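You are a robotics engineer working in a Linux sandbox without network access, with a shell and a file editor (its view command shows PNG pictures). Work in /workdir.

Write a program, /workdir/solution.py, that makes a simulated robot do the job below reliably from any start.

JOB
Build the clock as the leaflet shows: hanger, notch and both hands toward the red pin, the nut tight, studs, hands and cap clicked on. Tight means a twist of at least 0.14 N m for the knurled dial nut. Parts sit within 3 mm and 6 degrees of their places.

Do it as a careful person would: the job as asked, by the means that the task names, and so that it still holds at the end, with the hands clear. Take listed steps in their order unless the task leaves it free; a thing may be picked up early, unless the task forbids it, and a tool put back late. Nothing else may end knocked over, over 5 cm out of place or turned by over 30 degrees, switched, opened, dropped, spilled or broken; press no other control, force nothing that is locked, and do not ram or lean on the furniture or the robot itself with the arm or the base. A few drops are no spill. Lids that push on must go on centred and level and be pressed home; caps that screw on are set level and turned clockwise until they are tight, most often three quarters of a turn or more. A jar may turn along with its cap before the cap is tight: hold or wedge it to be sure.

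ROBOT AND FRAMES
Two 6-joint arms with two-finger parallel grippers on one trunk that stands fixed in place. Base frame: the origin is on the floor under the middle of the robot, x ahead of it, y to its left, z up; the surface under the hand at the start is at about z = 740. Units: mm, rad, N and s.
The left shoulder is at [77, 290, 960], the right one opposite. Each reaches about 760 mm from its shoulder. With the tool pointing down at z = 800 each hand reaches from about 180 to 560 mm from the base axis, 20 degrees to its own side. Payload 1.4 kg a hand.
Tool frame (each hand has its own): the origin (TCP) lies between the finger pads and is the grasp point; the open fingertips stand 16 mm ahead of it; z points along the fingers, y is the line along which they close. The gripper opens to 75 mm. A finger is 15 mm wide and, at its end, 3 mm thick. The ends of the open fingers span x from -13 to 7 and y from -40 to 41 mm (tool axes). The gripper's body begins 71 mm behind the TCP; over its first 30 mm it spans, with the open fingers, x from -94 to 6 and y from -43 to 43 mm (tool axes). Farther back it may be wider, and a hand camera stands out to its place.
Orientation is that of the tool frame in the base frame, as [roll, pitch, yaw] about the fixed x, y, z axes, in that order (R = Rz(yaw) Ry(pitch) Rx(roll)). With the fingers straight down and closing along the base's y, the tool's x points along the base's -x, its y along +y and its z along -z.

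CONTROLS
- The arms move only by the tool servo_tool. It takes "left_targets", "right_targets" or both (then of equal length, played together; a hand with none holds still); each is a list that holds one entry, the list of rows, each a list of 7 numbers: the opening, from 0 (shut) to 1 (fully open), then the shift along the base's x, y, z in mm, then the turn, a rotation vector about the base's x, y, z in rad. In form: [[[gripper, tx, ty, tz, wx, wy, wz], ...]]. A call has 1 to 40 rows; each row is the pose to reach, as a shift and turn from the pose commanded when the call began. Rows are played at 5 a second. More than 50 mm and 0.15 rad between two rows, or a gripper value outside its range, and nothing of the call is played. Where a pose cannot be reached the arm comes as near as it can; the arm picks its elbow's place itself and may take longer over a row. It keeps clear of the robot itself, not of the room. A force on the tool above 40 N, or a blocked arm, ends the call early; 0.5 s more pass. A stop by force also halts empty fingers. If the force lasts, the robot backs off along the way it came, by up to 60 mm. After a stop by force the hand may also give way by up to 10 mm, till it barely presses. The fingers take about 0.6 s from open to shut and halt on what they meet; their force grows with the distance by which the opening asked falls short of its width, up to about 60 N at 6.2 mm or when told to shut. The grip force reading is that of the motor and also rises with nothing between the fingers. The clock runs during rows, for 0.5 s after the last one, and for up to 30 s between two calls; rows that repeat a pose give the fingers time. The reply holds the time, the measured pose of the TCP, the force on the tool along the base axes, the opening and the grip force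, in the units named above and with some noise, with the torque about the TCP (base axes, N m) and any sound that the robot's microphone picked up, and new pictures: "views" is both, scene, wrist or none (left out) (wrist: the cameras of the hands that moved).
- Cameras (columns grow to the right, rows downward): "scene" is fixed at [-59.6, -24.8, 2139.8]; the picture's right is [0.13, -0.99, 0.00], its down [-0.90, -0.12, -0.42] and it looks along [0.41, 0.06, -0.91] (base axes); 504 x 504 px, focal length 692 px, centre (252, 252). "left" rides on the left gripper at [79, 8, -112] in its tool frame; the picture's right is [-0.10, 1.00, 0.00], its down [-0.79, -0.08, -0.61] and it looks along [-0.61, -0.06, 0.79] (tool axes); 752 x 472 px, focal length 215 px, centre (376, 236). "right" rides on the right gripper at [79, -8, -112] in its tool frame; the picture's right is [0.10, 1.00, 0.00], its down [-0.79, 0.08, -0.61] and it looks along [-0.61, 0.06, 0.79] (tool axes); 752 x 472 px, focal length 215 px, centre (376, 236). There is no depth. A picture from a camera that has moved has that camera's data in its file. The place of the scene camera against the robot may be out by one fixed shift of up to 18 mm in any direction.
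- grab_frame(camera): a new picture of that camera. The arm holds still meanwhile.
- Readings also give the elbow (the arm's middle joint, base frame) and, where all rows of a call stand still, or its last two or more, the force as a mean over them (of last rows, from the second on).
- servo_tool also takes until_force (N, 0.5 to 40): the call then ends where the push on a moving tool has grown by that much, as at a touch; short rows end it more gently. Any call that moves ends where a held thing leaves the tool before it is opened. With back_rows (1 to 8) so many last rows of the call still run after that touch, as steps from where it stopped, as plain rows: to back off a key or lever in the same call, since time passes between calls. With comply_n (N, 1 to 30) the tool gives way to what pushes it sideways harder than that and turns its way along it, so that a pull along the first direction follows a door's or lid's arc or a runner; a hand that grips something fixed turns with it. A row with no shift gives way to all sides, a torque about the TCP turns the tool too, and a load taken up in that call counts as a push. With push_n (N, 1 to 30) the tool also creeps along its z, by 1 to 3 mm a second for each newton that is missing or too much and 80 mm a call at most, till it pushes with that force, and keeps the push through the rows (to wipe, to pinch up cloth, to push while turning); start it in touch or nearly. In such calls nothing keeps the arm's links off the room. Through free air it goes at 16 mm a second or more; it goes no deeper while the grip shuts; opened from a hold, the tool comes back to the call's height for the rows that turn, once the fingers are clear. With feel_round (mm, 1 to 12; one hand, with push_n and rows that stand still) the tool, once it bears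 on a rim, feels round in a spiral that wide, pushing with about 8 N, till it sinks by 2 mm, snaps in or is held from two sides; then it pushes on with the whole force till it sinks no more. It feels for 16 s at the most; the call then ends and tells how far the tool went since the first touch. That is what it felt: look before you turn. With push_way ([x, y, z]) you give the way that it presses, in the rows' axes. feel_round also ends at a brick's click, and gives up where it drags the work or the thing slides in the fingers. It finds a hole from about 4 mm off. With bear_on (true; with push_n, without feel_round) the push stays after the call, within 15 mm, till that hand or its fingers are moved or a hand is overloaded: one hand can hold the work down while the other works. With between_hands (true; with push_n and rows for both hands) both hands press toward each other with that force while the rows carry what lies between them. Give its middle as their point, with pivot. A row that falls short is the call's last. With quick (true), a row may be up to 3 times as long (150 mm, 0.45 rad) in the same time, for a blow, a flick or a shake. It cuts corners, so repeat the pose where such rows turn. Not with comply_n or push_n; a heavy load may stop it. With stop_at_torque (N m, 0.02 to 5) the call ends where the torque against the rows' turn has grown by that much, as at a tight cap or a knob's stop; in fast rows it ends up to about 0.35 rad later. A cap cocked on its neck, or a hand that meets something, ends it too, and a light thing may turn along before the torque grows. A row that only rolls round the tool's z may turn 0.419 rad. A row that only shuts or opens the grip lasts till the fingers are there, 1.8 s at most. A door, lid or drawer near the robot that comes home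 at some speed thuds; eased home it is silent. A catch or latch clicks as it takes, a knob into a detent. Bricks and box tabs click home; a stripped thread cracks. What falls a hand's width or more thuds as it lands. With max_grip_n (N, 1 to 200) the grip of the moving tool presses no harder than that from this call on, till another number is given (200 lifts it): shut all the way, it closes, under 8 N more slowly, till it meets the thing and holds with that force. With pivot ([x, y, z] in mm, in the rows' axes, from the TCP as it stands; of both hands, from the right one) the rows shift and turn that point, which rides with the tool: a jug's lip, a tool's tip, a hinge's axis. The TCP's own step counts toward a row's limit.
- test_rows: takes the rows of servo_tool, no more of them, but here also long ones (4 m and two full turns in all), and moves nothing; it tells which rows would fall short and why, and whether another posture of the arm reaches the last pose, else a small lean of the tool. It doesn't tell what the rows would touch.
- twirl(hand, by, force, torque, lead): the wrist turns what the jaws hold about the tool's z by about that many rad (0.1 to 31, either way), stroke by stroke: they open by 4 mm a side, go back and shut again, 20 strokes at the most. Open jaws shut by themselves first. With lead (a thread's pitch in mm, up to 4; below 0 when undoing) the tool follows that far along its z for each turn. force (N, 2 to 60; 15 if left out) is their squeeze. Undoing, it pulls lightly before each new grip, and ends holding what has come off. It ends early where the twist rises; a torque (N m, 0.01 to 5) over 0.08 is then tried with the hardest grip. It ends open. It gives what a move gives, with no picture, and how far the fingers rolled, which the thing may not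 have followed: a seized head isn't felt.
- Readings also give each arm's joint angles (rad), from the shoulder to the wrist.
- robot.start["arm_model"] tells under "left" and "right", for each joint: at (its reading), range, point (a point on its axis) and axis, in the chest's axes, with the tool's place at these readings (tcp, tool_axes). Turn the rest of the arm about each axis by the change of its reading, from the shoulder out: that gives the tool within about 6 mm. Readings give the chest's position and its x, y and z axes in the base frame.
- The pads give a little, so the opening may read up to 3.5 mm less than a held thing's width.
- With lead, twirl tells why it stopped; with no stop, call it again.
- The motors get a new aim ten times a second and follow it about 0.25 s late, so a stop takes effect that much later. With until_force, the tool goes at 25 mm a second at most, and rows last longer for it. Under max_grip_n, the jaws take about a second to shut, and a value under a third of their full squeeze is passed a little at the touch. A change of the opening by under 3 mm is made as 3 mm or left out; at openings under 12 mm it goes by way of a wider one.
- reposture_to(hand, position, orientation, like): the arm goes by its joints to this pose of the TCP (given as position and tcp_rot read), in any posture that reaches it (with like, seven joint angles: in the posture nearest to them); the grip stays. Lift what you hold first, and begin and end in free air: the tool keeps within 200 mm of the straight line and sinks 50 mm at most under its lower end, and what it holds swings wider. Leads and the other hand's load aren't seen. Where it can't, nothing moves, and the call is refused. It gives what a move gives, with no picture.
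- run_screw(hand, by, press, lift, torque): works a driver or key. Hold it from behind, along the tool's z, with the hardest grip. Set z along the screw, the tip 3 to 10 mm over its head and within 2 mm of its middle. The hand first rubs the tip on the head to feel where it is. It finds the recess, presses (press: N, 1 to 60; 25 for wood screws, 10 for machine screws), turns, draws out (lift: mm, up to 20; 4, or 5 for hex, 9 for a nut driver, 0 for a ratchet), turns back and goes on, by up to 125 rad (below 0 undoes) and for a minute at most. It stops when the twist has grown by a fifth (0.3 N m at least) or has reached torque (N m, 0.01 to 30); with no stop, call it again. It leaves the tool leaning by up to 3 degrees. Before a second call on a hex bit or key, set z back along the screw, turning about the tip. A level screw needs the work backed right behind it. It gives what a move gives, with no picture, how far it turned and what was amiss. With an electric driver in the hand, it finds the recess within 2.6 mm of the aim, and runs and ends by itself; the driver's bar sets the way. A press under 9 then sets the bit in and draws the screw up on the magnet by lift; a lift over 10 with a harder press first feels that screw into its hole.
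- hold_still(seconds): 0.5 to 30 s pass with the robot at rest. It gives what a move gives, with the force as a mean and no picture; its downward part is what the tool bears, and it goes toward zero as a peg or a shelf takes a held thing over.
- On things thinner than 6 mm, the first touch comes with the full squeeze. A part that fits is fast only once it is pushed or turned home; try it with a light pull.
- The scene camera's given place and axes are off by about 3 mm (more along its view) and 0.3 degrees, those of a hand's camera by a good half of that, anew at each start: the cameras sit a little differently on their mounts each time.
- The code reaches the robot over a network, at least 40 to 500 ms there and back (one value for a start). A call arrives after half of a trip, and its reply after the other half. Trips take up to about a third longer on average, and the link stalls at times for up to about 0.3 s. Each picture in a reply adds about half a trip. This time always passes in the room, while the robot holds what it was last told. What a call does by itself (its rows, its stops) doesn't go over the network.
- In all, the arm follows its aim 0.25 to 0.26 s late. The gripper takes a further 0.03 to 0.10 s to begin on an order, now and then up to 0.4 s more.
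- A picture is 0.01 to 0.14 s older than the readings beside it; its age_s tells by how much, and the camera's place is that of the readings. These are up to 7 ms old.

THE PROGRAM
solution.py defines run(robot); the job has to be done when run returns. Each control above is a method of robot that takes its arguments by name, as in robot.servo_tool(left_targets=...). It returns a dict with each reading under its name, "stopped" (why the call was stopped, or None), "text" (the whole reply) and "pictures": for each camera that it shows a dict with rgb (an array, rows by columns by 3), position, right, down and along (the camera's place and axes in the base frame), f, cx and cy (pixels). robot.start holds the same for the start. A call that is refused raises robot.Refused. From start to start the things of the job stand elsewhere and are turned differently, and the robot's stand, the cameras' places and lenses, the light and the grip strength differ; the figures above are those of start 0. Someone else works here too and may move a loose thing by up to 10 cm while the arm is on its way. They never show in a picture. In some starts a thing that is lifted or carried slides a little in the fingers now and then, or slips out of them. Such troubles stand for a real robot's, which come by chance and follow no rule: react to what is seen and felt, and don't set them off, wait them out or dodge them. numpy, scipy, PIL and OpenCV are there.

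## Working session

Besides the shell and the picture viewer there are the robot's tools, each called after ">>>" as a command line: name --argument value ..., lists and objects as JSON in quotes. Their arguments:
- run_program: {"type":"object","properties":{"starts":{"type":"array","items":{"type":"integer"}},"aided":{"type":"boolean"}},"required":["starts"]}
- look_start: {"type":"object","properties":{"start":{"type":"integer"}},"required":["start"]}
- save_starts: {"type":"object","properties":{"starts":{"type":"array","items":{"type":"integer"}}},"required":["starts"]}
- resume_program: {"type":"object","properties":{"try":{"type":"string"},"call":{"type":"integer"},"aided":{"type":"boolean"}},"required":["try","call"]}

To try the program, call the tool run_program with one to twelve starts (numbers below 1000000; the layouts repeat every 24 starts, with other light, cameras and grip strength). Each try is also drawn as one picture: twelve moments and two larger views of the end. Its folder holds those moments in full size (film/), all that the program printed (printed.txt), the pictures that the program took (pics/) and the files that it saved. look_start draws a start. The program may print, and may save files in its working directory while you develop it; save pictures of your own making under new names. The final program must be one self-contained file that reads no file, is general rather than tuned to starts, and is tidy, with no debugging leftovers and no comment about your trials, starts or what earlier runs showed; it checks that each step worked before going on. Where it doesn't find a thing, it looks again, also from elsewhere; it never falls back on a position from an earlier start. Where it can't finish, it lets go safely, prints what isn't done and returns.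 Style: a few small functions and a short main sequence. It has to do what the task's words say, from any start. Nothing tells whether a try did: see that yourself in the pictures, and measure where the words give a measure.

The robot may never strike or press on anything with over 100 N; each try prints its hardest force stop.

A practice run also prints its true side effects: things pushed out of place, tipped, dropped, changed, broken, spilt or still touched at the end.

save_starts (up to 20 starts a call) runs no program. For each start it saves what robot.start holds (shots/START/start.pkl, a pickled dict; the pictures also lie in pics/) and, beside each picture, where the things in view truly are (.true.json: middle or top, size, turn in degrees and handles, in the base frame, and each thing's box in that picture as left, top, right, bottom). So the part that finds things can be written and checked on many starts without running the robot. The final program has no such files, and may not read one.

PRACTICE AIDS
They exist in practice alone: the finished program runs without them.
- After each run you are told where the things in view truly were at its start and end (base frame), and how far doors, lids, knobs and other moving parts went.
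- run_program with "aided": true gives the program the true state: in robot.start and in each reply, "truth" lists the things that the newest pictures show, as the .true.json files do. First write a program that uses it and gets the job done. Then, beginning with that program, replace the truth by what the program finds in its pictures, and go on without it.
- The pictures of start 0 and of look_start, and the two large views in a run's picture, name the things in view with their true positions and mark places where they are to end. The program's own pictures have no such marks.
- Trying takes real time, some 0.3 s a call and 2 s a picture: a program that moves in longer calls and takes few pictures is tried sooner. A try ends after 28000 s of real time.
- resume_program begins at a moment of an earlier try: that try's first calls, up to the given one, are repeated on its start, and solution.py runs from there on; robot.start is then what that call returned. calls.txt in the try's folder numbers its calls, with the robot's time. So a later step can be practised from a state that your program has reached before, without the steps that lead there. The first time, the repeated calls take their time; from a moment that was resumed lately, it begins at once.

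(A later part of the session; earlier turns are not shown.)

```bash
cd /workdir; cat src/h_handling.py
```

```text
# -------------------------------------------------------------------- handling

NIMBLE = np.array([.1, .3, .3, 1, 1, .2])       # how well each joint does for small steps
FLEX = 2                                # by which the fingers seem longer when they bear on something
LANDINGS = 24
RUB = 2.2 * np.array([(0, 0), (1, 0), (-1, 0), (0, 1), (0, -1), (0, 0)])


class Moved(Trouble):
    """A thing isn't as it was when its move was planned."""


def pick(bench, arm, thing, grasp):
    """Takes a part off the table, after a last look at it."""
    width, height, squeeze = GRIPS[thing.name]
    planned = thing.pose
    bench.reach(arm, raised(planned, 30), width + ROOM, inv(grasp))
    if not bench.is_still_there(thing, bench.look(arm)):
        bench.search(thing, place(planned))
        if thing.distance_to(planned) > 4:
            raise Moved(f"the {thing.name} has moved")
        bench.reach(arm, raised(planned, 30), width + ROOM, inv(grasp))
    arm.move(*arm.posture(raised(thing.pose, np.array([23, 16]))), step=6)
    arm.trim(AXES @ Y)
    flat = height < 5
    left = arm.sink(raised(thing.pose, -4 * flat), 1 + 3 * flat, give=3)
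    arm.droop = np.zeros(6)
    if arm.held[2, 3] > thing.pose[2, 3] + 3:
        bench.search(thing, place(thing.pose))
        raise Trouble(f"the fingers don't get down to the {thing.name}")
    if left > 1:
        arm.press(1.5 * flat)
    arm.set_gap(0, squeeze)
    if not -5.5 < arm.opening - width < 6:
        arm.set_gap(width + ROOM)
        bench.search(thing, place(thing.pose))
        raise Trouble(f"the fingers missed the {thing.name}")
    arm.hold = inv(arm.tool) @ thing.pose
    arm.hold = frame(-place(arm.hold @ frame(height * Z)) * Y) @ arm.hold
    arm.load, arm.taken = thing, (arm.held, arm.hold, arm.opening)


def bring(arm, pose):
    """Carries the load to a pose and makes sure that it is still there."""
    arm.travel(pose)
    if arm.opening < arm.taken[2] / 2:
        raise Trouble(f"the {arm.load.name} has slipped out")


def let_go(arm, pose):
    """Opens the fingers on the load, which stays in that pose."""
    arm.set_gap(GRIPS[arm.load.name][0] + ROOM)
    arm.load.pose, arm.load = pose, None


def let_go_of_dial(arm, pose, gap):
    """Opens the fingers that far and draws them off the dial's rim."""
    arm.set_gap(gap)
    arm.load.pose, arm.load, arm.droop = pose, None, np.zeros(6)
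    tool = arm.tool if gap < 20 else pose @ inv(arm.hold)
    arm.move(*arm.solve(tool @ frame(np.outer((0, -15, -32), Z)))[0], step=6)


def put_down(bench, arm, pose):
    bring(arm, raised(pose, 14))
    arm.sink(raised(pose, -4), 3, give=3)
    arm.press(0)
    if arm.load.name == "dial":
        return let_go_of_dial(arm, pose, 33)
    part = arm.load
    let_go(arm, frame((place(arm.held) - place(pose)) * (1, 1, 0)) @ pose)
    if part.name == "stud":
        bench.search(part, place(pose))


def recover(bench):
    """Raises the arms, puts back what they hold and looks for what they have lost."""
    dropped = []
    for arm in bench.arms:
        if arm.load is not None and arm.opening < arm.taken[2] / 2:
            dropped.append((arm.load, place(arm.held)))
            arm.load.has_fallen, arm.load, arm.droop = True, None, np.zeros(6)
    for arm in bench.arms * 2:
        with suppress(Trouble):
            arm.rise()
    for thing, spot in dropped:
        bench.search(thing, spot)
    for arm in bench.arms:
        if arm.load is not None:
            bench.park(bench.other(arm))
            pose, arm.hold, _ = arm.taken
            put_down(bench, arm, pose)


def set_aside(bench, thing, tops_later):
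    """Moves a part, or else a neighbour that is in its way, to a free spot; tells if it could."""
    around = sorted((norm(place(other.pose) - place(thing.pose)), k)
                    for k, other in enumerate(bench.loose) if other.pose is not None)
    for part in [bench.loose[k] for distance, k in around if distance < 50]:
        tops = bench.tops(bench.things(part))
        move = move_aside(bench.arms, part, tops, np.maximum(tops, tops_later))
        if move:
            arm, grasp, spot, _ = move
            pick(bench, arm, part, grasp)
            put_down(bench, arm, spot)
            return True
    return False


def fetch(bench, thing, seats, toll=None):
    """Takes a part so that it can go to one of its seats; gives the arm and that seat."""
    for _ in range(12):
        if thing.pose is None:
            bench.search(thing, place(bench.cup.pose))
        tops = bench.tops(bench.things(thing))
        tops[abs(tops - thing.floor) < 1] -= 4
        move = next_move(bench.arms, thing, seats, tops, toll)
        try:
            if move:
                arm, grasp, target, is_seat = move
                pick(bench, arm, thing, grasp)
                if is_seat:
                    return arm, target
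                put_down(bench, arm, target)
            elif not set_aside(bench, thing, tops):
                break
        except Moved:
            continue
    bench.search(thing, place(thing.pose))
    raise Trouble(f"there is no way to take the {thing.name}")


def as_seen(thing, view):
    """A fixed thing's pose as one view has it, which goes best with that posture of the arm."""
    seen = Thing(thing.name, thing.pose)
    return seen.pose if fit(seen, [view], (3, 3, 1, 0, 0, .02)) > .3 else thing.pose


def line_up(bench, arm, base, seat, entry):
    """Brings the load over its seat on a base; sees how it sits in the fingers, and gives the
    seat as it is seen from there. One view tells little of the depth, so the least slide that
    explains it is taken, and a thin washer can hardly have slid up or down."""
    bring(arm, raised(seat, entry + 14))
    view, load = bench.look(arm), Thing(arm.load.name, arm.held)
    if fit(load, [view], (2, 2, 2, 0, 0, .1)) > .35:
        ray, slid = place(load.pose) - place(view.camera), place(load.pose) - place(arm.held)
        doubt = ray * (1, 1, 8 if load.name.endswith("washer") else 1)
        arm.hold = inv(arm.tool) @ frame(-.85 * ray * (doubt @ slid) / (doubt @ ray)) @ load.pose
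    view.labels[view.cover(load.pieces, load.pose, 5)] = UNSEEN
    return as_seen(base, view) @ inv(base.pose) @ seat


def landings(arm, seat, entry, capture):
    """Lowers the load onto its seat time after time, each time where the hole most likely is,
    and rubs it round there; yields the height at which it is held up."""
    offsets = np.moveaxis(np.indices((41, 41)), 0, -1) / 4 - 5
    chance = np.exp(-norm(offsets, axis=-1) ** 2 / 6)
    slopes = jacobian(arm.posture(seat), place(arm.hold))
    steer = (np.linalg.pinv(slopes * NIMBLE[:, None]) * NIMBLE)[:2]
    wanted, shift, level, way = np.zeros(2), np.zeros(2), entry, []
    for count in range(LANDINGS):
        way.append(arm.posture(raised(seat, level + 5)) + shift @ steer)
        rub = RUB @ about(Z, 50 * count)[:2, :2] if count else RUB[:1]
        level = arm.sink(seat, max(level - 5.5, -3), 4.5, (shift + rub) @ steer, way)
        landed = (place(arm.held) - place(seat) - FLEX * arm.tool[:3, 2])[:2]
        yield level
        way = [arm.posture(raised(seat, level + 7)) + shift @ steer]
        chance *= 1 - .8 * np.exp(-(norm(offsets - landed, axis=-1) / capture) ** 4)
        best = offsets.reshape(-1, 2)[cv2.GaussianBlur(chance, (0, 0), 2.5).argmax()]
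        shift, wanted = np.clip(shift + best - wanted + (wanted - landed) / 2, -6, 6), best
    raise Trouble(f"the {arm.load.name} doesn't find its seat")


def slide_on(arm, seat, entry, deep):
    """Threads the load on the shaft till it is no more than deep above its seat."""
    next(level for level in landings(arm, seat, entry, 1) if level < deep)


def snap_on(arm, seat, entry, capture):
    """Finds the load's hole or pin and pushes it home, till it is heard to snap."""
    in_vain = []
    for count, level in enumerate(landings(arm, raised(seat, -4), entry + 4, capture)):
        if "snap" in arm.heard:
            return arm.press(0)
        spot = place(arm.held) * (1, 1, 3)
        if level < min(6.4 + count / 5, 9.5) and all(norm(spot - other) > 2.5 for other in in_vain):
            arm.push(23)
            if "snap" in arm.heard:
                return
            in_vain.append(spot)
```

```bash
cd /workdir; cat src/i_steps.py
```

```text
# ------------------------------------------------------------------- the steps

SHAFT_TOP = TABLE + 88.5
# The height of each part's underside over the dial's, and how near it must come to go on.
SEATS = {"hour hand": (19, 1), "minute hand": (27, .8), "cap": (35.5, 1)}
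TRIES = 4
TIGHT = .24                             # N m as the motors read it, their friction included


def part_named(bench, name):
    """A loose part of that kind: the leftmost of those that have been found."""
    return max((part for part in bench.loose if part.name == name),
               key=lambda part: -np.inf if part.pose is None else part.pose[1, 3])


def is_seated(bench, arm, part, base):
    """Backs off from a part and looks whether it is where it should be on its base."""
    arm.move(*arm.posture(raised(part.pose, np.array([12, 22, 32]))), step=8, rest=3)
    view = bench.look(arm)
    seat = as_seen(base, view) @ inv(base.pose) @ part.pose
    heights = np.arange(SHAFT_TOP - seat[2, 3])
    likely = agreement(part, [view], raised(seat, heights)) - heights / 200
    seen = Thing(part.name, raised(seat, heights[likely.argmax()]))
    match = fit(seen, [view], (.7, .7, 3, 0, 0, .1))
    print("   built_in", part.name, match, place(inv(seat) @ seen.pose), yaw_of(inv(seat) @ seen.pose))
    return match > .3 and seen.pose[2, 3] < seat[2, 3] + 3


def build_in(bench, arm, base, seat):
    """Lets go of the load on its seat. A washer that hangs on the shaft is pushed down, and a
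    part that isn't seen there is looked for, in case it has fallen off."""
    part = arm.load
    let_go(arm, seat)
    seated = is_seated(bench, arm, part, base)
    for gap in (12, 16) if part.name.endswith("washer") else ():
        if not seated:
            arm.set_gap(gap)
            arm.sink(raised(seat, 2), 12, give=3)
            seated = is_seated(bench, arm, part, base)
    if not seated:
        part.has_fallen = True
        with suppress(Trouble):
            bench.search(part, place(seat))
        if part.pose is not None and norm(place(part.pose) - place(seat)) > 8:
            raise Trouble(f"the {part.name} has fallen off")
    part.pose = seat
    bench.loose.remove(part)
    bench.built.append(part)


def clear_round_jig(bench):
    """Moves the parts that lie on others, or would be hard to take once the dial is on the jig."""
    mounted = Thing("dial", raised(bench.jig.pose, 49))
    for part in [part for part in bench.loose if part.pose is not None]:
        for _ in range(4):
            maps = bench.tops(bench.things(part)), bench.tops(bench.things(part, bench.dial) + [mounted])
            now, later = (least_effort(bench.arms, part, tops) for tops in maps)
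            if later < now + 2 and part.corners()[:, 2].min() < TABLE + 4:
                break
            with suppress(Moved):
                if not set_aside(bench, part, maps[1]):
                    break


def seat_movement(bench):
    """Sets the movement into its pocket, one corner first."""
    arm, seat = fetch(bench, part_named(bench, "movement"), raised(bench.jig.pose, 30)[None])
    seat_seen = line_up(bench, arm, bench.jig, seat, 12)
    corner = np.sign(place(inv(seat) @ arm.root)) * (1, 1, 0)
    way = ((-2.5, 14, 7), (-2.5, 0, 7), (3.5, 0, 7), (3.5, -1, 3), (3.5, -4, 0), (0, -4, 0))
    for twist in (0, 1.2, -1.2, 2.4, -2.4):
        for shift, height, lean in way:
            pose = (seat_seen @ about(Z, twist) @ frame((28 + shift) * corner + height * Z)
                    @ about(np.cross(Z, corner) / norm(corner), lean) @ frame(-28 * corner))
            arm.move(arm.posture(pose), step=2.5)
        print("   movement", place(inv(seat_seen) @ arm.held))
        if arm.held[2, 3] < seat_seen[2, 3] + 2.5:
            return build_in(bench, arm, bench.jig, seat)
        arm.move(arm.posture(raised(seat_seen, 20)), step=6)
    raise Trouble("the movement doesn't go into its pocket")


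def put_on_shaft(bench, name, base, height, above):
    """Threads a washer or the nut on the shaft, and lets it go a little above its seat."""
    arm, goal = fetch(bench, part_named(bench, name), raised(base.pose, height + above) @ TURNS)
    entry = SHAFT_TOP - goal[2, 3]
    slide_on(arm, line_up(bench, arm, base, goal, entry), entry, 4.5)
    build_in(bench, arm, base, raised(goal, -above))


def dial_grasp(bench, seat):
    """The arm and the tool's pose that take the dial's rim from above, and the level hold after."""
    heading, pitch, roll = box(np.arange(0, 360, 3), (12, 17, 22, 27), (90, -90)).T
    level, pitched = attitude(heading, 90, roll), attitude(heading, 90 - pitch, roll)
    rims = 3 * Z - 69 * level[:, :3, 2]
    holds = inv(aimed(rims, level, 16 * Z))
    grasps = aimed(rims - 9 * np.outer(np.tan(np.radians(pitch)), Z), pitched, 16 * Z)
    goals = seat @ about(np.cross(Z, level[:, :3, 2]), 2.5)
    tools = np.array([bench.dial.pose @ grasps, goals @ inv(holds)])
    maps = [bench.tops(bench.things(bench.dial, *but)) for but in ([bench.cup], [bench.jig] + bench.built)]
    near = np.max([sunk(carry(poses, hand_points(20)), widened(tops, 12))
                   for poses, tops in zip(tools, maps)], 0)
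    tools = np.r_[tools, tools @ frame(-32 * Z)]
    ease = [np.minimum(arm.solve(tools)[1].min(0), 60) - 10 * np.maximum(near + 10, 0) - pitch / 3
            for arm in bench.arms]
    arm, best = np.unravel_index(np.argmax(ease), np.shape(ease))
    return bench.arms[arm], grasps[best], holds[best]


def take_dial(bench, arm, grasp, hold):
    """Takes the dial by its rim; it tips into the plane of the fingers as it leaves the cup."""
    dial = bench.dial
    view = bench.picture_from(arm, dial.pose @ grasp @ frame(-38 * Z), 33).blank_gripper()
    match = fit(dial, [view], (3, 3, 1, 0, 0, .02))
    print("   dial", match, place(dial.pose))
    if match < .3:
        bench.search(dial, place(dial.pose))
        raise Moved("the dial has moved")
    tool = dial.pose @ grasp
    arm.move(*arm.posture(tool @ frame(np.outer((-25, -10, 0), Z))), step=6)
    arm.set_gap(0, 15)
    if not 3 < arm.opening < 20:
        arm.set_gap(33)
        arm.move(arm.posture(tool @ frame(-38 * Z)), step=6)
        raise Trouble("the fingers missed the dial")
    arm.move(*arm.posture(raised(tool, np.array([15, 40, 70, 120]))), step=6)
    arm.set_gap(0)
    arm.load, arm.taken, arm.hold = dial, (dial.pose, inv(grasp), 5.5), hold


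def mount_dial(bench):
    """One arm carries the dial to the shaft while the other one watches."""
    dial, seat = bench.dial, raised(bench.jig.pose, 49)
    if dial.pose is None:
        bench.search(dial, place(bench.cup.pose))
    arm, grasp, hold = dial_grasp(bench, raised(seat, 9))
    watcher = bench.other(arm)
    posts = frame(place(seat) + (-60, 130 * watcher.side, 165)) @ attitude(-15 * watcher.side, (20, 30, 40))
    post = posts[np.argmax(np.minimum(watcher.solve(posts)[1], 15))]
    view = bench.picture_from(watcher, post, 10).blank_gripper()
    seat = frame(place(as_seen(bench.built[0], view)) + 19 * Z) @ about(Z, yaw_of(as_seen(bench.jig, view)))
    goal = raised(seat, 9) @ about(np.cross(Z, hold[2, :3]), 2.5)
    entry = SHAFT_TOP - goal[2, 3]
    take_dial(bench, arm, grasp, hold)
    bring(arm, raised(goal, entry + 45))
    watcher.travel(post)
    for height in (25, 12):
        seen = Thing("dial", arm.held)
        match = fit(seen, [bench.look(watcher)], (10, 10, 10, .1, .1, .1), (12, 8, 5, 3, 2))
        print("   dial in hand", match, place(inv(arm.held) @ seen.pose), np.degrees(turn_of(inv(arm.held) @ seen.pose)),
              "off", place(inv(goal) @ seen.pose), np.degrees(turn_of(inv(goal) @ seen.pose)))
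        if match < .35:
            raise Trouble("the dial isn't seen in the hand")
        arm.hold = inv(arm.tool) @ seen.pose
        for above in (height + 5, height):
            arm.trim()
            arm.move(arm.posture(raised(goal, entry + above)), step=4)
    slide_on(arm, goal, entry, 6)
    let_go_of_dial(arm, raised(bench.jig.pose, 49), 14)
    seen = Thing("dial", seat)
    match = fit(seen, [bench.look(watcher)], ANY_WAY)
    off = inv(seat) @ seen.pose
    print("   dial on", match, place(off), np.degrees(turn_of(off)))
    if match < .35 or norm(place(off)) > 6 or lean_of(off) > 2 or abs(yaw_of(off)) > 4:
        raise Trouble("the dial isn't on its seat")


def nut_strokes(bench):
    """The arm and the tool's poses for the best clockwise stroke round the nut."""
    nut, tops, best = bench.built[-1], bench.tops(bench.things(bench.built[-1])), (0,)
    for arm, tilt in itertools.product(bench.arms, range(15, 50, 5)):
        headings = heading_of(place(nut.pose) - place(arm.root)) + np.arange(80, -81, -5)
        tools = aimed(place(bench.dial.pose) + 15.5 * Z, attitude(headings, tilt), fingertip(tilt))
        spare = arm.solve(tools)[1] * (effort(arm, tools, GRIPS["nut"][0], tops) < np.inf)
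        stretch = max(np.split(np.arange(len(tools)), np.flatnonzero(spare < 15)), key=len)[1:]
        merit = np.minimum(spare[stretch], 25).sum() - 2 * tilt
        if merit > best[0]:
            best = merit, arm, tools[stretch]
    if best[0] < 100:
        raise Trouble("there is no way to turn the nut")
    return best[1:]


def tighten_nut(bench):
    """Turns the nut stroke by stroke, and bit by bit once it resists, till it is tight."""
    arm, tools = nut_strokes(bench)
    width, resists, twists = GRIPS["nut"][0], False, []
    view = bench.picture_from(arm, raised(tools[len(tools) // 2], 40), width + ROOM).blank_gripper()
    tools = frame(place(as_seen(bench.dial, view)) - place(bench.dial.pose)) @ tools
    arm.travel(raised(tools[0], 30))
    arm.move(*arm.posture(raised(tools[0], np.array([20, 10, 0]))), step=5)
    stroke = arm.posture(raised(tools[1:], -2))
    for _ in range(10 * 72 // len(tools)):
        arm.set_gap(0)
        if abs(arm.opening - width) > 4:
            arm.set_gap(width + ROOM)
            raise Trouble("the fingers missed the nut")
        if resists:
            for first in range(0, len(stroke), 2):
                arm.move(*stroke[first:first + 2])
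                print("   twist", arm.twist)
                twists += [arm.twist] * (arm.twist > TIGHT)
                if sum(twists) > 1.8 * TIGHT:
                    return arm.set_gap(width + ROOM)
        else:
            try:
                arm.move(*stroke[::3], stroke[-1], stop_at_torque=.14)
                resists = arm.twist > .6 * TIGHT
            except Trouble:
                resists = True
            print("   stroke", arm.twist, resists)
        arm.set_gap(width + ROOM)
        back = tools[:norm(stroke - arm.q, axis=1).argmin() + 1][::-1]
        arm.move(*arm.posture(back[::3]), arm.posture(back[-1]))
    raise Trouble("the nut doesn't get tight")


def holdings(bench, arm, hole):
    """Poses of a tool that holds the dial down against a push at a hole, and their efforts."""
    spots = box(*[np.arange(-45, 46, 22.5)] * 2, (11,))
    spots = spots[(norm(spots[:, :2], axis=1) > 40) & (spots @ hole < norm(hole))]
    heading, tilt = box(np.arange(-90, 91, 15), np.arange(10, 51, 10)).T
    tools = aimed(carry(bench.dial.pose, spots)[:, None], attitude(heading, tilt), fingertip(tilt))
    tools = tools.reshape(-1, 4, 4)
    cost = effort(arm, tools, 0, bench.tops(bench.things()))
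    return tools[cost < 6], cost[cost < 6] / 2


def hold_dial(arm, tools):
    """Presses on the dial with the first of these poses of the tool that the arm can get to."""
    tool = next((tool for tool in tools if arm.can_follow(arm.route(tool))), None)
    if tool is None:
        raise Trouble("there is no room to hold the dial")
    arm.hold, arm.gap = frame(16 * Z), 0
    spot = tool @ arm.hold
    arm.travel(raised(spot, 8))
    arm.sink(raised(spot, -14), 6, give=3)
    arm.press(10)


def put_in_stud(bench, hole):
    """One hand pushes a stud into a hole, while the other keeps the clock from tipping."""
    helps = {arm: holdings(bench, bench.other(arm), hole) for arm in bench.arms}

    def costs(arm, tools):
        return crowding(arm, tools, helps[arm][0]) + helps[arm][1]

    arm, seat = fetch(bench, part_named(bench, "stud"), bench.dial.pose @ frame(hole + Z) @ TURNS,
                      lambda arm, tools: costs(arm, tools).min(1, initial=np.inf))
    seat_seen = line_up(bench, arm, bench.dial, seat, 5)
    working = raised(seat @ inv(arm.hold), np.array([0, 20]))
    hold_dial(bench.other(arm), helps[arm][0][costs(arm, working).clip(0, 99).sum(0).argsort()[:12]])
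    snap_on(arm, seat_seen, 5, 1.3)
    bench.other(arm).press(0)
    build_in(bench, arm, bench.dial, seat)


def click_on(bench, name):
    """Pushes a hand or the cap home on the shaft."""
    height, capture = SEATS[name]
    seats = raised(bench.dial.pose, height) @ (TURNS if name == "cap" else TURNS[:1])
    arm, seat = fetch(bench, part_named(bench, name), seats)
    entry = SHAFT_TOP - seat[2, 3]
    snap_on(arm, line_up(bench, arm, bench.dial, seat, entry), entry, capture)
    build_in(bench, arm, bench.dial, seat)


STEPS = [
    ("finding the parts", Bench.survey),
    ("making room", clear_round_jig),
    ("the movement", seat_movement),
    ("the rubber washer", lambda bench: put_on_shaft(bench, "rubber washer", bench.jig, 46, 4)),
    ("the dial", mount_dial),
    ("the brass washer", lambda bench: put_on_shaft(bench, "brass washer", bench.dial, 6, 4)),
    ("the nut", lambda bench: put_on_shaft(bench, "nut", bench.dial, 13.5, -2)),
    ("tightening the nut", tighten_nut),
    *[(f"stud {k + 1}", lambda bench, hole=hole: put_in_stud(bench, hole)) for k, hole in enumerate(STUD_HOLES)],
    *[(f"the {name}", lambda bench, name=name: click_on(bench, name)) for name in SEATS],
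]


def attempt(bench, step):
    """Does a step, and does it again if it goes wrong; tells whether it was done."""
    for _ in range(TRIES):
        try:
            recover(bench)
            step(bench)
            return True
        except (Trouble, bench.robot.Refused) as trouble:
            print(trouble)
    return False


def run(robot):
    bench = Bench(robot)
    to_do = list(STEPS)
    while to_do and attempt(bench, to_do[0][1]):
        to_do.pop(0)
    for arm in bench.arms:
        attempt(bench, lambda bench: bench.park(arm))
    print("Not done: " + ", ".join(name for name, _ in to_do) if to_do else "The clock is built.")
```

```bash
cd /workdir; cat src/a_geometry.py src/c_things.py src/d_vision.py
```

```text
"""Builds the poured-clock kit on its jig with two soft-jointed arms.

The hand cameras survey the table, which finds the parts and calibrates both
arms against them. Each part is then fetched (by way of a free spot if it lies
awkwardly), felt onto its seat and checked. Lengths are in mm, poses are 4x4
matrices in the table's frame, and angles are degrees except for the joints.
"""
import itertools
from contextlib import suppress

import cv2
import numpy as np
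from numpy.linalg import inv, norm
from scipy.cluster.hierarchy import fcluster, linkage
from scipy.spatial import ConvexHull
from scipy.spatial.distance import pdist
from scipy.spatial.transform import Rotation

X, Y, Z = np.eye(3)
TABLE = 740.0


class Trouble(Exception):
    """A step didn't work."""


# ---------------------------------------------------------------- geometry

def frame(shift=(0, 0, 0), turn=(0, 0, 0)):
    """Poses from shifts and rotation vectors; leading axes broadcast."""
    shift, turn = np.broadcast_arrays(np.asarray(shift, float), np.asarray(turn, float))
    pose = np.zeros(shift.shape[:-1] + (4, 4))
    rotation = Rotation.from_rotvec(turn.reshape(-1, 3).copy()).as_matrix()
    pose[..., :3, :3] = rotation.reshape(shift.shape + (3,))
    pose[..., :3, 3] = shift
    pose[..., 3, 3] = 1
    return pose


def about(axis, degrees):
    return frame(turn=np.multiply.outer(np.radians(degrees), axis))


def place(pose):
    return pose[..., :3, 3]


def turn_of(pose):
    return Rotation.from_matrix(pose[..., :3, :3]).as_rotvec()


def carry(pose, points):
    return points @ np.swapaxes(pose[..., :3, :3], -1, -2) + place(pose)[..., None, :]


def raised(pose, height):
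    return frame(np.multiply.outer(height, Z)) @ pose


def heading_of(vector):
    return np.degrees(np.arctan2(vector[..., 1], vector[..., 0]))


def yaw_of(pose):
    return heading_of(pose[..., :3, 0])


def lean_of(pose):
    return np.degrees(np.arccos(np.clip(pose[..., 2, 2], -1, 1)))


def wrapped(degrees):
    return (degrees + 180) % 360 - 180


def attitude(heading, tilt, roll=0):
    """The tool pointing down, then tilted forward toward a heading."""
    return about(Z, heading) @ about(Y, 180 - np.asarray(tilt)) @ about(Z, roll)


def aimed(spot, turn, point):
    """The tool's pose with that attitude which puts its own point on a spot."""
    return frame(spot) @ turn @ frame(-np.asarray(point, float))


def disc(diameter, low, high, x=0, y=0):
    angle = np.linspace(0, 2 * np.pi, 16 if diameter < 40 else 64, endpoint=False)
    rim = np.c_[np.cos(angle), np.sin(angle)] * diameter / 2 + (x, y)
    return np.array([(*point, z) for z in (low, high) for point in rim])


def box(*spans):
    return np.array(list(itertools.product(*spans)), float)


# -------------------------------------------------------------- kinematics

AXES = np.array([Z, Y, Y, Y, Z, X])
LINKS = frame([(20, 0, 0), (0, 0, 264), (245, 0, 60), (74, 0, 0), (0, 0, 0), (166.3, 0, -44)])
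FLANGE = about(Y, 90)
LOWEST = np.array([-1.9, -1.4, -1.4, -1.48, -1.45, -2.0])
HIGHEST = np.array([1.9, 1.95, 1.3, 1.48, 1.45, 2.0])
WEIGHTS = ((1, (0, 0, 132), 11.8), (2, (122, 0, 60), 8.8), (3, (50, 0, 20), 4.4),
           (4, (30, 0, 0), 3.9), (5, (60, 0, 0), 5.9))    # link, centre, N
REACH = 508                             # nearer to full stretch, friction reads as a great force
STIFFNESS = np.array([80, 80, 80, 10, 10, 10.0])          # N m / rad
FRICTION = np.array([3, 7, 5, 4, 3, 3]) / 1000            # rad by which a joint trails
PLAY = np.array([2.1, 0, 0, 0, 1.0, 0]) / 1000            # rad by which a link trails its motor


def chain(q):
    """The six joints' frames and the tool's pose, from the arm's root."""
    turns, pose, joints = frame(turn=q[..., None] * AXES), np.eye(4), []
    for j in range(6):
        joints.append(pose @ turns[..., j, :, :])
        pose = joints[-1] @ LINKS[j]
    return joints, pose @ FLANGE


def joints_for(pose, reach=516):
    """Inverse of chain, with the wrist kept within reach of the shoulder; also gives the room to
    spare, below 0 if the pose is too far off or brings the wrist too near to the trunk."""
    flange = pose @ inv(FLANGE)
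    wrist = place(flange @ inv(LINKS[5]))
    swing = np.arctan2(wrist[..., 1], wrist[..., 0])
    m = about(Z, -np.degrees(swing)) @ flange
    pitch = np.arctan2(-m[..., 2, 0], m[..., 0, 0])
    out = np.hypot(wrist[..., 0], wrist[..., 1]) - 20 - 74 * np.cos(pitch)
    up = wrist[..., 2] + 74 * np.sin(pitch)
    upper, fore, span = 264, np.hypot(245, 60), np.hypot(out, up)
    bend = np.arccos((span.clip(20, reach) ** 2 - upper ** 2 - fore ** 2) / (2 * upper * fore))
    shoulder = np.arctan2(out, up) - np.arctan2(fore * np.sin(bend), upper + fore * np.cos(bend))
    elbow = bend - np.arctan2(245, 60)
    q = np.stack([swing, shoulder, elbow, pitch - shoulder - elbow,
                  np.arcsin(np.clip(m[..., 1, 0], -1, 1)),
                  np.arctan2(-m[..., 1, 2], m[..., 1, 1])], -1)
    from_trunk = np.hypot(np.maximum((out + 20) * np.cos(swing) - 90, 0), np.maximum(up + 60, 0))
    return q, np.minimum(reach - span, 2 * (from_trunk - 66))


def jacobian(q, point=(0, 0, 0)):
    """How far a point of the tool moves for each joint's turn: (..., 6, 3), mm / rad."""
    joints, tool = chain(q)
    spot = place(tool @ frame(point))
    return np.stack([np.cross(joint[..., :3, :3] @ axis, spot - place(joint))
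                     for joint, axis in zip(joints, AXES)], -2)


def gravity_torques(q):
    joints, _ = chain(q)
    torques = np.zeros(q.shape)
    for link, centre, weight in WEIGHTS:
        spot = place(joints[link] @ frame(centre))
        for j in range(1, link + 1):
            lever = np.cross(joints[j][..., :3, :3] @ AXES[j], spot - place(joints[j]))
            torques[..., j] -= weight * lever[..., 2] / 1000
    return torques


# ------------------------------------------------------------------ the things

def rounded(corners, cut):
    inward = np.sign(corners.mean(0) - corners) * cut
    return np.concatenate([corners + inward * (1 - axis) for axis in (X, Y, Z)])


def blade(*widths):
    return np.array([(x, side * width / 2, z) for x, width in widths
                     for side in (1, -1) for z in (0, 1.5)])


# Convex pieces with their colours. The origin is under a thing's axis; x points to the red pin.
STUD_HOLES = 66.2 * np.array([Y, X, -X, -Y])
SHAPES = {
    "jig": [("wood", rounded(box((-60, 100), (-60, 60), (0, 30)), .8)),
            ("red", disc(7.5, 30, 57.2, 88.7))]
    + [("wood", disc(14, 30, 48.7, x, y)) for x in (-48.2, 48.2) for y in (-48.2, 48.2)],
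    "dial": [("teal", disc(180, 0, 6)), ("red", box((78, 82), (-7, 7), (6, 6))),
             ("white", disc(20.5, 6, 6))] + [("white", disc(18.4, 6, 6, *h[:2])) for h in STUD_HOLES],
    "movement": [("black", rounded(box((-28, 28), (-28, 28), (0, 16)), 2)),
                 ("white", np.r_[box((15.5,), (-10, 10), (16, 16.6)), disc(20, 16, 16.6, 40.4)]),
                 ("brass", disc(8, 16, 36)), (None, disc(5, 36, 58.5))],
    "rubber washer": [("red", disc(24, 0, 2.8))],
    "brass washer": [("brass", disc(21.8, 0, 1.6))],
    "nut": [("brass", disc(21, .6, 8.4))],
    "stud": [("grey", disc(13.8, 5, 14)), ("grey", disc(5, 0, 5))],
    "hour hand": [("black", disc(13.8, 0, 7.8)), ("black", blade((7, 5.5), (29, 10.5), (45, .5)))],
    "minute hand": [("orange", disc(13.8, 0, 8)), ("orange", blade((7, 5.5), (44, 7.5), (71, .5)))],
    "cap": [("brass", np.r_[disc(13, 0, 8.4), disc(7, 11, 11)])],
    "rack": [("wood", box((-14, 14), (-95, 95), (0, 14)))],
    "rail": [("wood", box((-3.8, 3.8), (-49.5, 49.5), (0, 12.3)))],
    "cup": [(None, disc(92, 0, 52))],
    "mark": [],
}
ROUND = ("rubber washer", "brass washer", "nut", "stud", "cap")


class Thing:
    def __init__(self, name, pose=None, pieces=None):
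        self.name, self.pose, self.pieces = name, pose, pieces or SHAPES[name]
        self.has_fallen = False

    @property
    def is_round(self):
        return self.name in ROUND and abs(self.pose[2, 2]) > .99

    @property
    def floor(self):
        """The height of the top that it lies on."""
        lowest = self.corners()[:, 2].min()
        return lowest if lowest > TABLE + 12 else TABLE

    def distance_to(self, pose):
        return norm(self.corners(pose) - self.corners(), axis=1).max()

    def corners(self, pose=None):
        points = np.concatenate([corners for _, corners in self.pieces])
        return carry(self.pose if pose is None else pose, points)


# A finger's sections as (z, least x, most x, thickness).
FINGER = ((16.3, -4, 3.5, 2.4), (14.9, -5.5, 5.7, 2.6), (-3, -20.3, 6, 5.6), (-10, -29, 6.5, 8),
          (-30, -50, 6.5, 21), (-52, -94, 6.5, 27), (-68, -94, 6.5, 27))


def fingers(gap, sections):
    one = np.concatenate([box((low, high), (0, thick), (z,)) for z, low, high, thick in sections])
    return [("black", (one + gap / 2 * Y) * (1, side, 1)) for side in (1, -1)]


def gripper(gap):
    body = [("black", box((-94, 5), (-44, 44), (-88, -64))), ("black", disc(62, -200, -88, -44))]
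    return body + [piece for pair in zip(FINGER, FINGER[1:]) for piece in fingers(gap, pair)]


# ---------------------------------------------------------------------- seeing

# Ranges of log(red / green), log(blue / green) and log brightness, each against the table's.
COLOURS = {
    "table": ((-.08, -.08, -2), (.08, .08, 1)),
    "teal": ((-3, .03, -3), (-.12, 2, 1)),
    "wood": ((.22, -.33, -2), (.55, -.08, 1)),
    "white": ((.09, .02, -.4), (.3, .3, 2)),
    "grey": ((.08, .01, -1.1), (.3, .3, 2)),
    "black": ((.06, .02, -4), (.35, .35, -.3)),
    "brass": ((.08, -3, -3), (.57, -.33, 2)),
    "orange": ((.57, -3, -3), (2, -.25, 2)),
    "shiny orange": ((.48, -.25, -.35), (.85, .02, 2)),
    "red": ((.55, -.25, -3), (3, .2, 2)),
}
LABEL = {name: 2 << k for k, name in enumerate(COLOURS)}
LABEL["orange"] |= LABEL["shiny orange"]
UNSEEN = 1
CELL = 2.0
MAP_LOW, MAP_SIZE = np.array([100.0, -700.0]), (400, 700)
CELLS = np.moveaxis(np.indices(MAP_SIZE), 0, -1) * CELL + MAP_LOW


def cell_at(points):
    cells = ((points[..., :2] - MAP_LOW) / CELL).round().astype(int).clip(0, np.subtract(MAP_SIZE, 1))
    return cells[..., 0], cells[..., 1]


def sample(image, pixels, outside=0, smooth=False):
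    flat = pixels.reshape(-1, pixels.shape[-2], 2).astype(np.float32)
    values = cv2.remap(image, flat, None, cv2.INTER_LINEAR if smooth else cv2.INTER_NEAREST,
                       borderValue=outside)
    return values.reshape(pixels.shape[:-1] + image.shape[2:])


def hull_of(pixels):
    return cv2.convexHull(pixels.astype(np.float32), returnPoints=False)[:, 0]


class View:
    """A hand camera's picture, sorted into colours."""

    def __init__(self, arm, picture):
        self.arm, self.q, self.gap = arm, arm.q - arm.slack, arm.opening
        self.rgb, self.focus = picture["rgb"], picture["f"]
        self.middle = np.array([picture["cx"], picture["cy"]]) - .5
        self.aim_camera()
        light = np.log(cv2.GaussianBlur(self.rgb.astype(np.float32), (0, 0), .7) + 4)
        red, green, blue = np.moveaxis(light, 2, 0)
        tone = np.dstack([red - green, blue - green, light.mean(2)])
        if arm.table_tone is None:
            pixels = np.argwhere(green[:200] > 0)[::20]
            arm.table_tone = np.median(tone[tuple(pixels[on_bench(
                self.cast(pixels[:, ::-1], TABLE))].T)], 0)
        self.labels = np.zeros(green.shape, np.uint16)
        for name, limits in COLOURS.items():
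            self.labels[cv2.inRange(tone - arm.table_tone, *limits) > 0] |= LABEL[name]
        around = cv2.morphologyEx(tone[..., 2], cv2.MORPH_CLOSE, np.ones((31, 31)))
        dark = tone[..., 2] < np.maximum(around - .5, arm.table_tone[2] - 1.15)
        self.labels[dark & (self.labels <= LABEL["table"])] |= LABEL["black"]

    def blank_gripper(self):
        self.aim_camera()
        self.labels[self.cover(gripper(self.gap), self.tool, 5)] = UNSEEN
        return self

    def allow_for_glare(self, thing, others):
        """Takes whatever isn't table or some other thing, where a thing should be, to be either
        that or the table."""
        odd = self.labels & (UNSEEN | LABEL["table"]) == 0
        for other in others:
            odd &= ~self.cover(other.pieces, other.pose, 3)
        for piece in thing.pieces:
            own = LABEL.get(piece[0], 0) | LABEL["table"]
            self.labels[odd & self.cover([piece], thing.pose, 11)] |= own

    def aim_camera(self):
        self.tool = self.arm.true_pose(self.q)
        self.camera = self.tool @ self.arm.eye()

    def project(self, points, camera=None):
        seen = carry(inv(self.camera if camera is None else camera), points)
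        return seen[..., :2] / np.maximum(seen[..., 2:], 1) * self.focus + self.middle

    def rays(self, pixels):
        return np.c_[(pixels - self.middle) / self.focus, np.ones(len(pixels))] @ self.camera[:3, :3].T

    def cast(self, pixels, height):
        rays = self.rays(pixels)
        return place(self.camera) + rays * (
            (height - self.camera[2, 3]) / np.minimum(rays[:, 2], -1e-3))[:, None]

    def cover(self, pieces, pose, margin):
        mask = np.zeros(self.rgb.shape[:2], np.uint8)
        for _, corners in pieces:
            pixels = np.clip(self.project(carry(pose, corners)), -5000, 5000)
            cv2.fillConvexPoly(mask, pixels[hull_of(pixels)].round().astype(np.int32), 1)
        return cv2.dilate(mask, np.ones((margin, margin))) > 0

    def worth(self, points):
        """How well it shows places: about 1 from close by, 0 from far off or at a grazing angle."""
        way = place(self.camera) - points
        distance = norm(way, axis=-1)
        return (distance < 520) * (way[..., 2] > .25 * distance) / (1 + (distance / 250) ** 3)

    def shows(self, spot):
        """The same for one spot, which may be out of sight."""
        return self.worth(spot) * (sample(self.labels, self.project(spot[None]), UNSEEN)[0] != UNSEEN)


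def on_bench(points):
    return (abs(points[..., 0] - 500) < 300) & (abs(points[..., 1]) < 620)


def outline(view, pieces, pose):
    """Points along the outline of a thing's pieces, with their colours and normals in a view."""
    found, shapes = [], []
    for colour, corners in pieces:
        pixels = view.project(carry(pose, corners))
        start = hull_of(pixels)
        end = np.roll(start, -1)
        lengths = np.maximum(norm(pixels[end] - pixels[start], axis=1), 1e-6)
        normals = (pixels[end] - pixels[start])[:, ::-1] * (1, -1) / lengths[:, None]
        shapes.append((colour, normals, (pixels[start] * normals).sum(1)))
        if colour and 8 < lengths.sum() < 2500:
            count = int(np.clip(lengths.sum() / 2.5, 8, 24 + lengths.sum() / 20))
            along = np.interp((np.arange(count) + .5) / count * lengths.sum(),
                              np.r_[0, lengths.cumsum()], np.arange(len(start) + 1))
            k = along.astype(int)
            points = corners[start[k]] + (along - k)[:, None] * (corners[end[k]] - corners[start[k]])
            found.append(np.c_[points, normals[k], np.full(count, LABEL[colour])])
    found = np.concatenate(found + [np.zeros((0, 6))])
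    beside = view.project(carry(pose, found[:, :3])) + found[:, 3:5]
    for colour, normals, limits in shapes:
        keep = (found[:, 5] != LABEL.get(colour)) | ((beside @ normals.T - limits).max(1) > 0)
        found, beside = found[keep], beside[keep]
    return found[:, :3], found[:, 3:5], found[:, 5].astype(int)


def edges(view, thing, reach):
    """Looks across a thing's outline for its colour's edge. Gives the outline's points and
    normals, the pixels where the edge is (nan if nowhere), and which of them are in sight."""
    points, normals, colours = outline(view, thing.pieces, thing.pose)
    pixels = view.project(carry(thing.pose, points))
    if not len(points):
        return points, normals, pixels, np.zeros(0, bool)
    steps = np.arange(-reach - 2, reach + 2.1, .5)
    across = pixels[:, None] + steps[:, None] * normals[:, None]
    labels = sample(view.labels, across, UNSEEN)
    shade = sample(view.rgb, across, smooth=True).astype(float)
    slope = norm(shade[:, 3:] - shade[:, :-3], axis=2)
    slope = slope[:, 1:] + slope[:, :-1]
    inside, free = labels & colours[:, None] > 0, labels != UNSEEN
    outside = free & (~inside | (labels & LABEL["table"] > 0))
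    is_edge = ((inside[:, :-8] | inside[:, 2:-6]) & outside[:, 8:] & free[:, 4:-4]
               & (slope[:, 2:-2] >= np.maximum(slope[:, 1:-3], slope[:, 3:-1]).clip(16)))
    best = (is_edge * slope[:, 2:-2] / (1 + (steps[4:-4] / reach) ** 2)).argmax(1)
    rows = np.arange(len(points))
    before, top, after = (slope[rows, best + k] for k in (1, 2, 3))
    offset = steps[best + 4] + .25 * (after - before) / np.maximum(2 * top - before - after, 1e-6)
    offset[~is_edge.any(1)] = np.nan
    return points, normals, pixels + offset[:, None] * normals, free[:, 2 * reach:-2 * reach].all(1)


def adjust(sightings, freedom, noise, arms=()):
    """Moves things (by their freedom: mm and rad along six ways), and calibrates arms, so that
    each sighting (view, thing, points, normals, pixels) comes true."""
    things, count = list(freedom), len(USUAL) * len(arms)
    spreads = np.array([freedom[thing] for thing in things], float)
    spreads[[thing.is_round for thing in things], 5] = 0
    free, poses = spreads > 0, np.array([thing.pose for thing in things])
    views = list(dict.fromkeys(sighting[0] for sighting in sightings))
    of_view, of_thing = (np.concatenate([np.full(len(s[2]), group.index(s[k])) for s in sightings])
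                         for k, group in enumerate((views, things)))
    points, normals, pixels = (np.concatenate([s[k] for s in sightings]) for k in (2, 3, 4))
    own = [[k for k, view in enumerate(views) if view.arm is arm] for arm in arms]

    def state(x):
        moves, cameras = np.zeros(free.shape), np.array([view.camera for view in views])
        moves[free] = x[count:] * spreads[free]
        errors = USUAL + SPREAD * x[:count].reshape(-1, len(USUAL))
        for arm, e, ks in zip(arms, errors, own):
            cameras[ks] = arm.true_pose(np.array([views[k].q for k in ks]), e) @ arm.eye(e)
        moved = frame(turn=moves[:, 3:]) @ poses
        moved[:, :3, 3] = place(poses) + moves[:, :3]
        return errors, cameras, moved

    def misfit(x):
        _, cameras, moved = state(x)
        between = (inv(cameras)[:, None] @ moved)[of_view, of_thing]
        seen = np.einsum("nij,nj->ni", between[:, :3, :3], points) + place(between)
        return ((views[0].project(seen, np.eye(4)) - pixels) * normals).sum(1) / noise

    x = np.concatenate([(arm.errors - USUAL) / SPREAD for arm in arms] + [np.zeros(free.sum())])
    for step in range(8):
        off = misfit(x)
        if step % 4 == 0:
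            slopes = np.array([misfit(x + nudge) - off for nudge in np.eye(len(x)) / 1000]) * 1000
        weighted = slopes / (1 + (off / 1.5) ** 2)
        x -= np.linalg.solve(weighted @ slopes.T + np.eye(len(x)), weighted @ off + x)
    errors, _, moved = state(x)
    for arm, e in zip(arms, errors):
        arm.errors = e
    for thing, pose in zip(things, moved):
        thing.pose = pose


def edge_sightings(views, things, reach):
    found = []
    for thing in things:
        for view in views:
            points, normals, pixels, _ = edges(view, thing, reach)
            good = ~np.isnan(pixels[:, 0])
            if good.sum() > 5 and (len(views) == 1 or view.worth(place(thing.pose))):
                found.append((view, thing, points[good], normals[good], pixels[good]))
    return found


def fit(thing, views, freedom, reaches=(5, 3, 2)):
    """Lays a thing's outline on the views; gives the share of it that then lies on an edge."""
    for reach in reaches:
        sightings = edge_sightings(views, [thing], reach)
        if not sightings:
            return 0
        adjust(sightings, {thing: freedom}, reach / 4)
    shares = []
    for view in views:
        points, _, pixels, in_sight = edges(view, thing, 2)
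        off = norm(view.project(carry(thing.pose, points)) - pixels, axis=1)
        shares.append(np.nansum(np.exp(-off[in_sight] ** 2)) / max(in_sight.sum(), 10))
    return np.mean(sorted(shares)[len(shares) // 3:])
```

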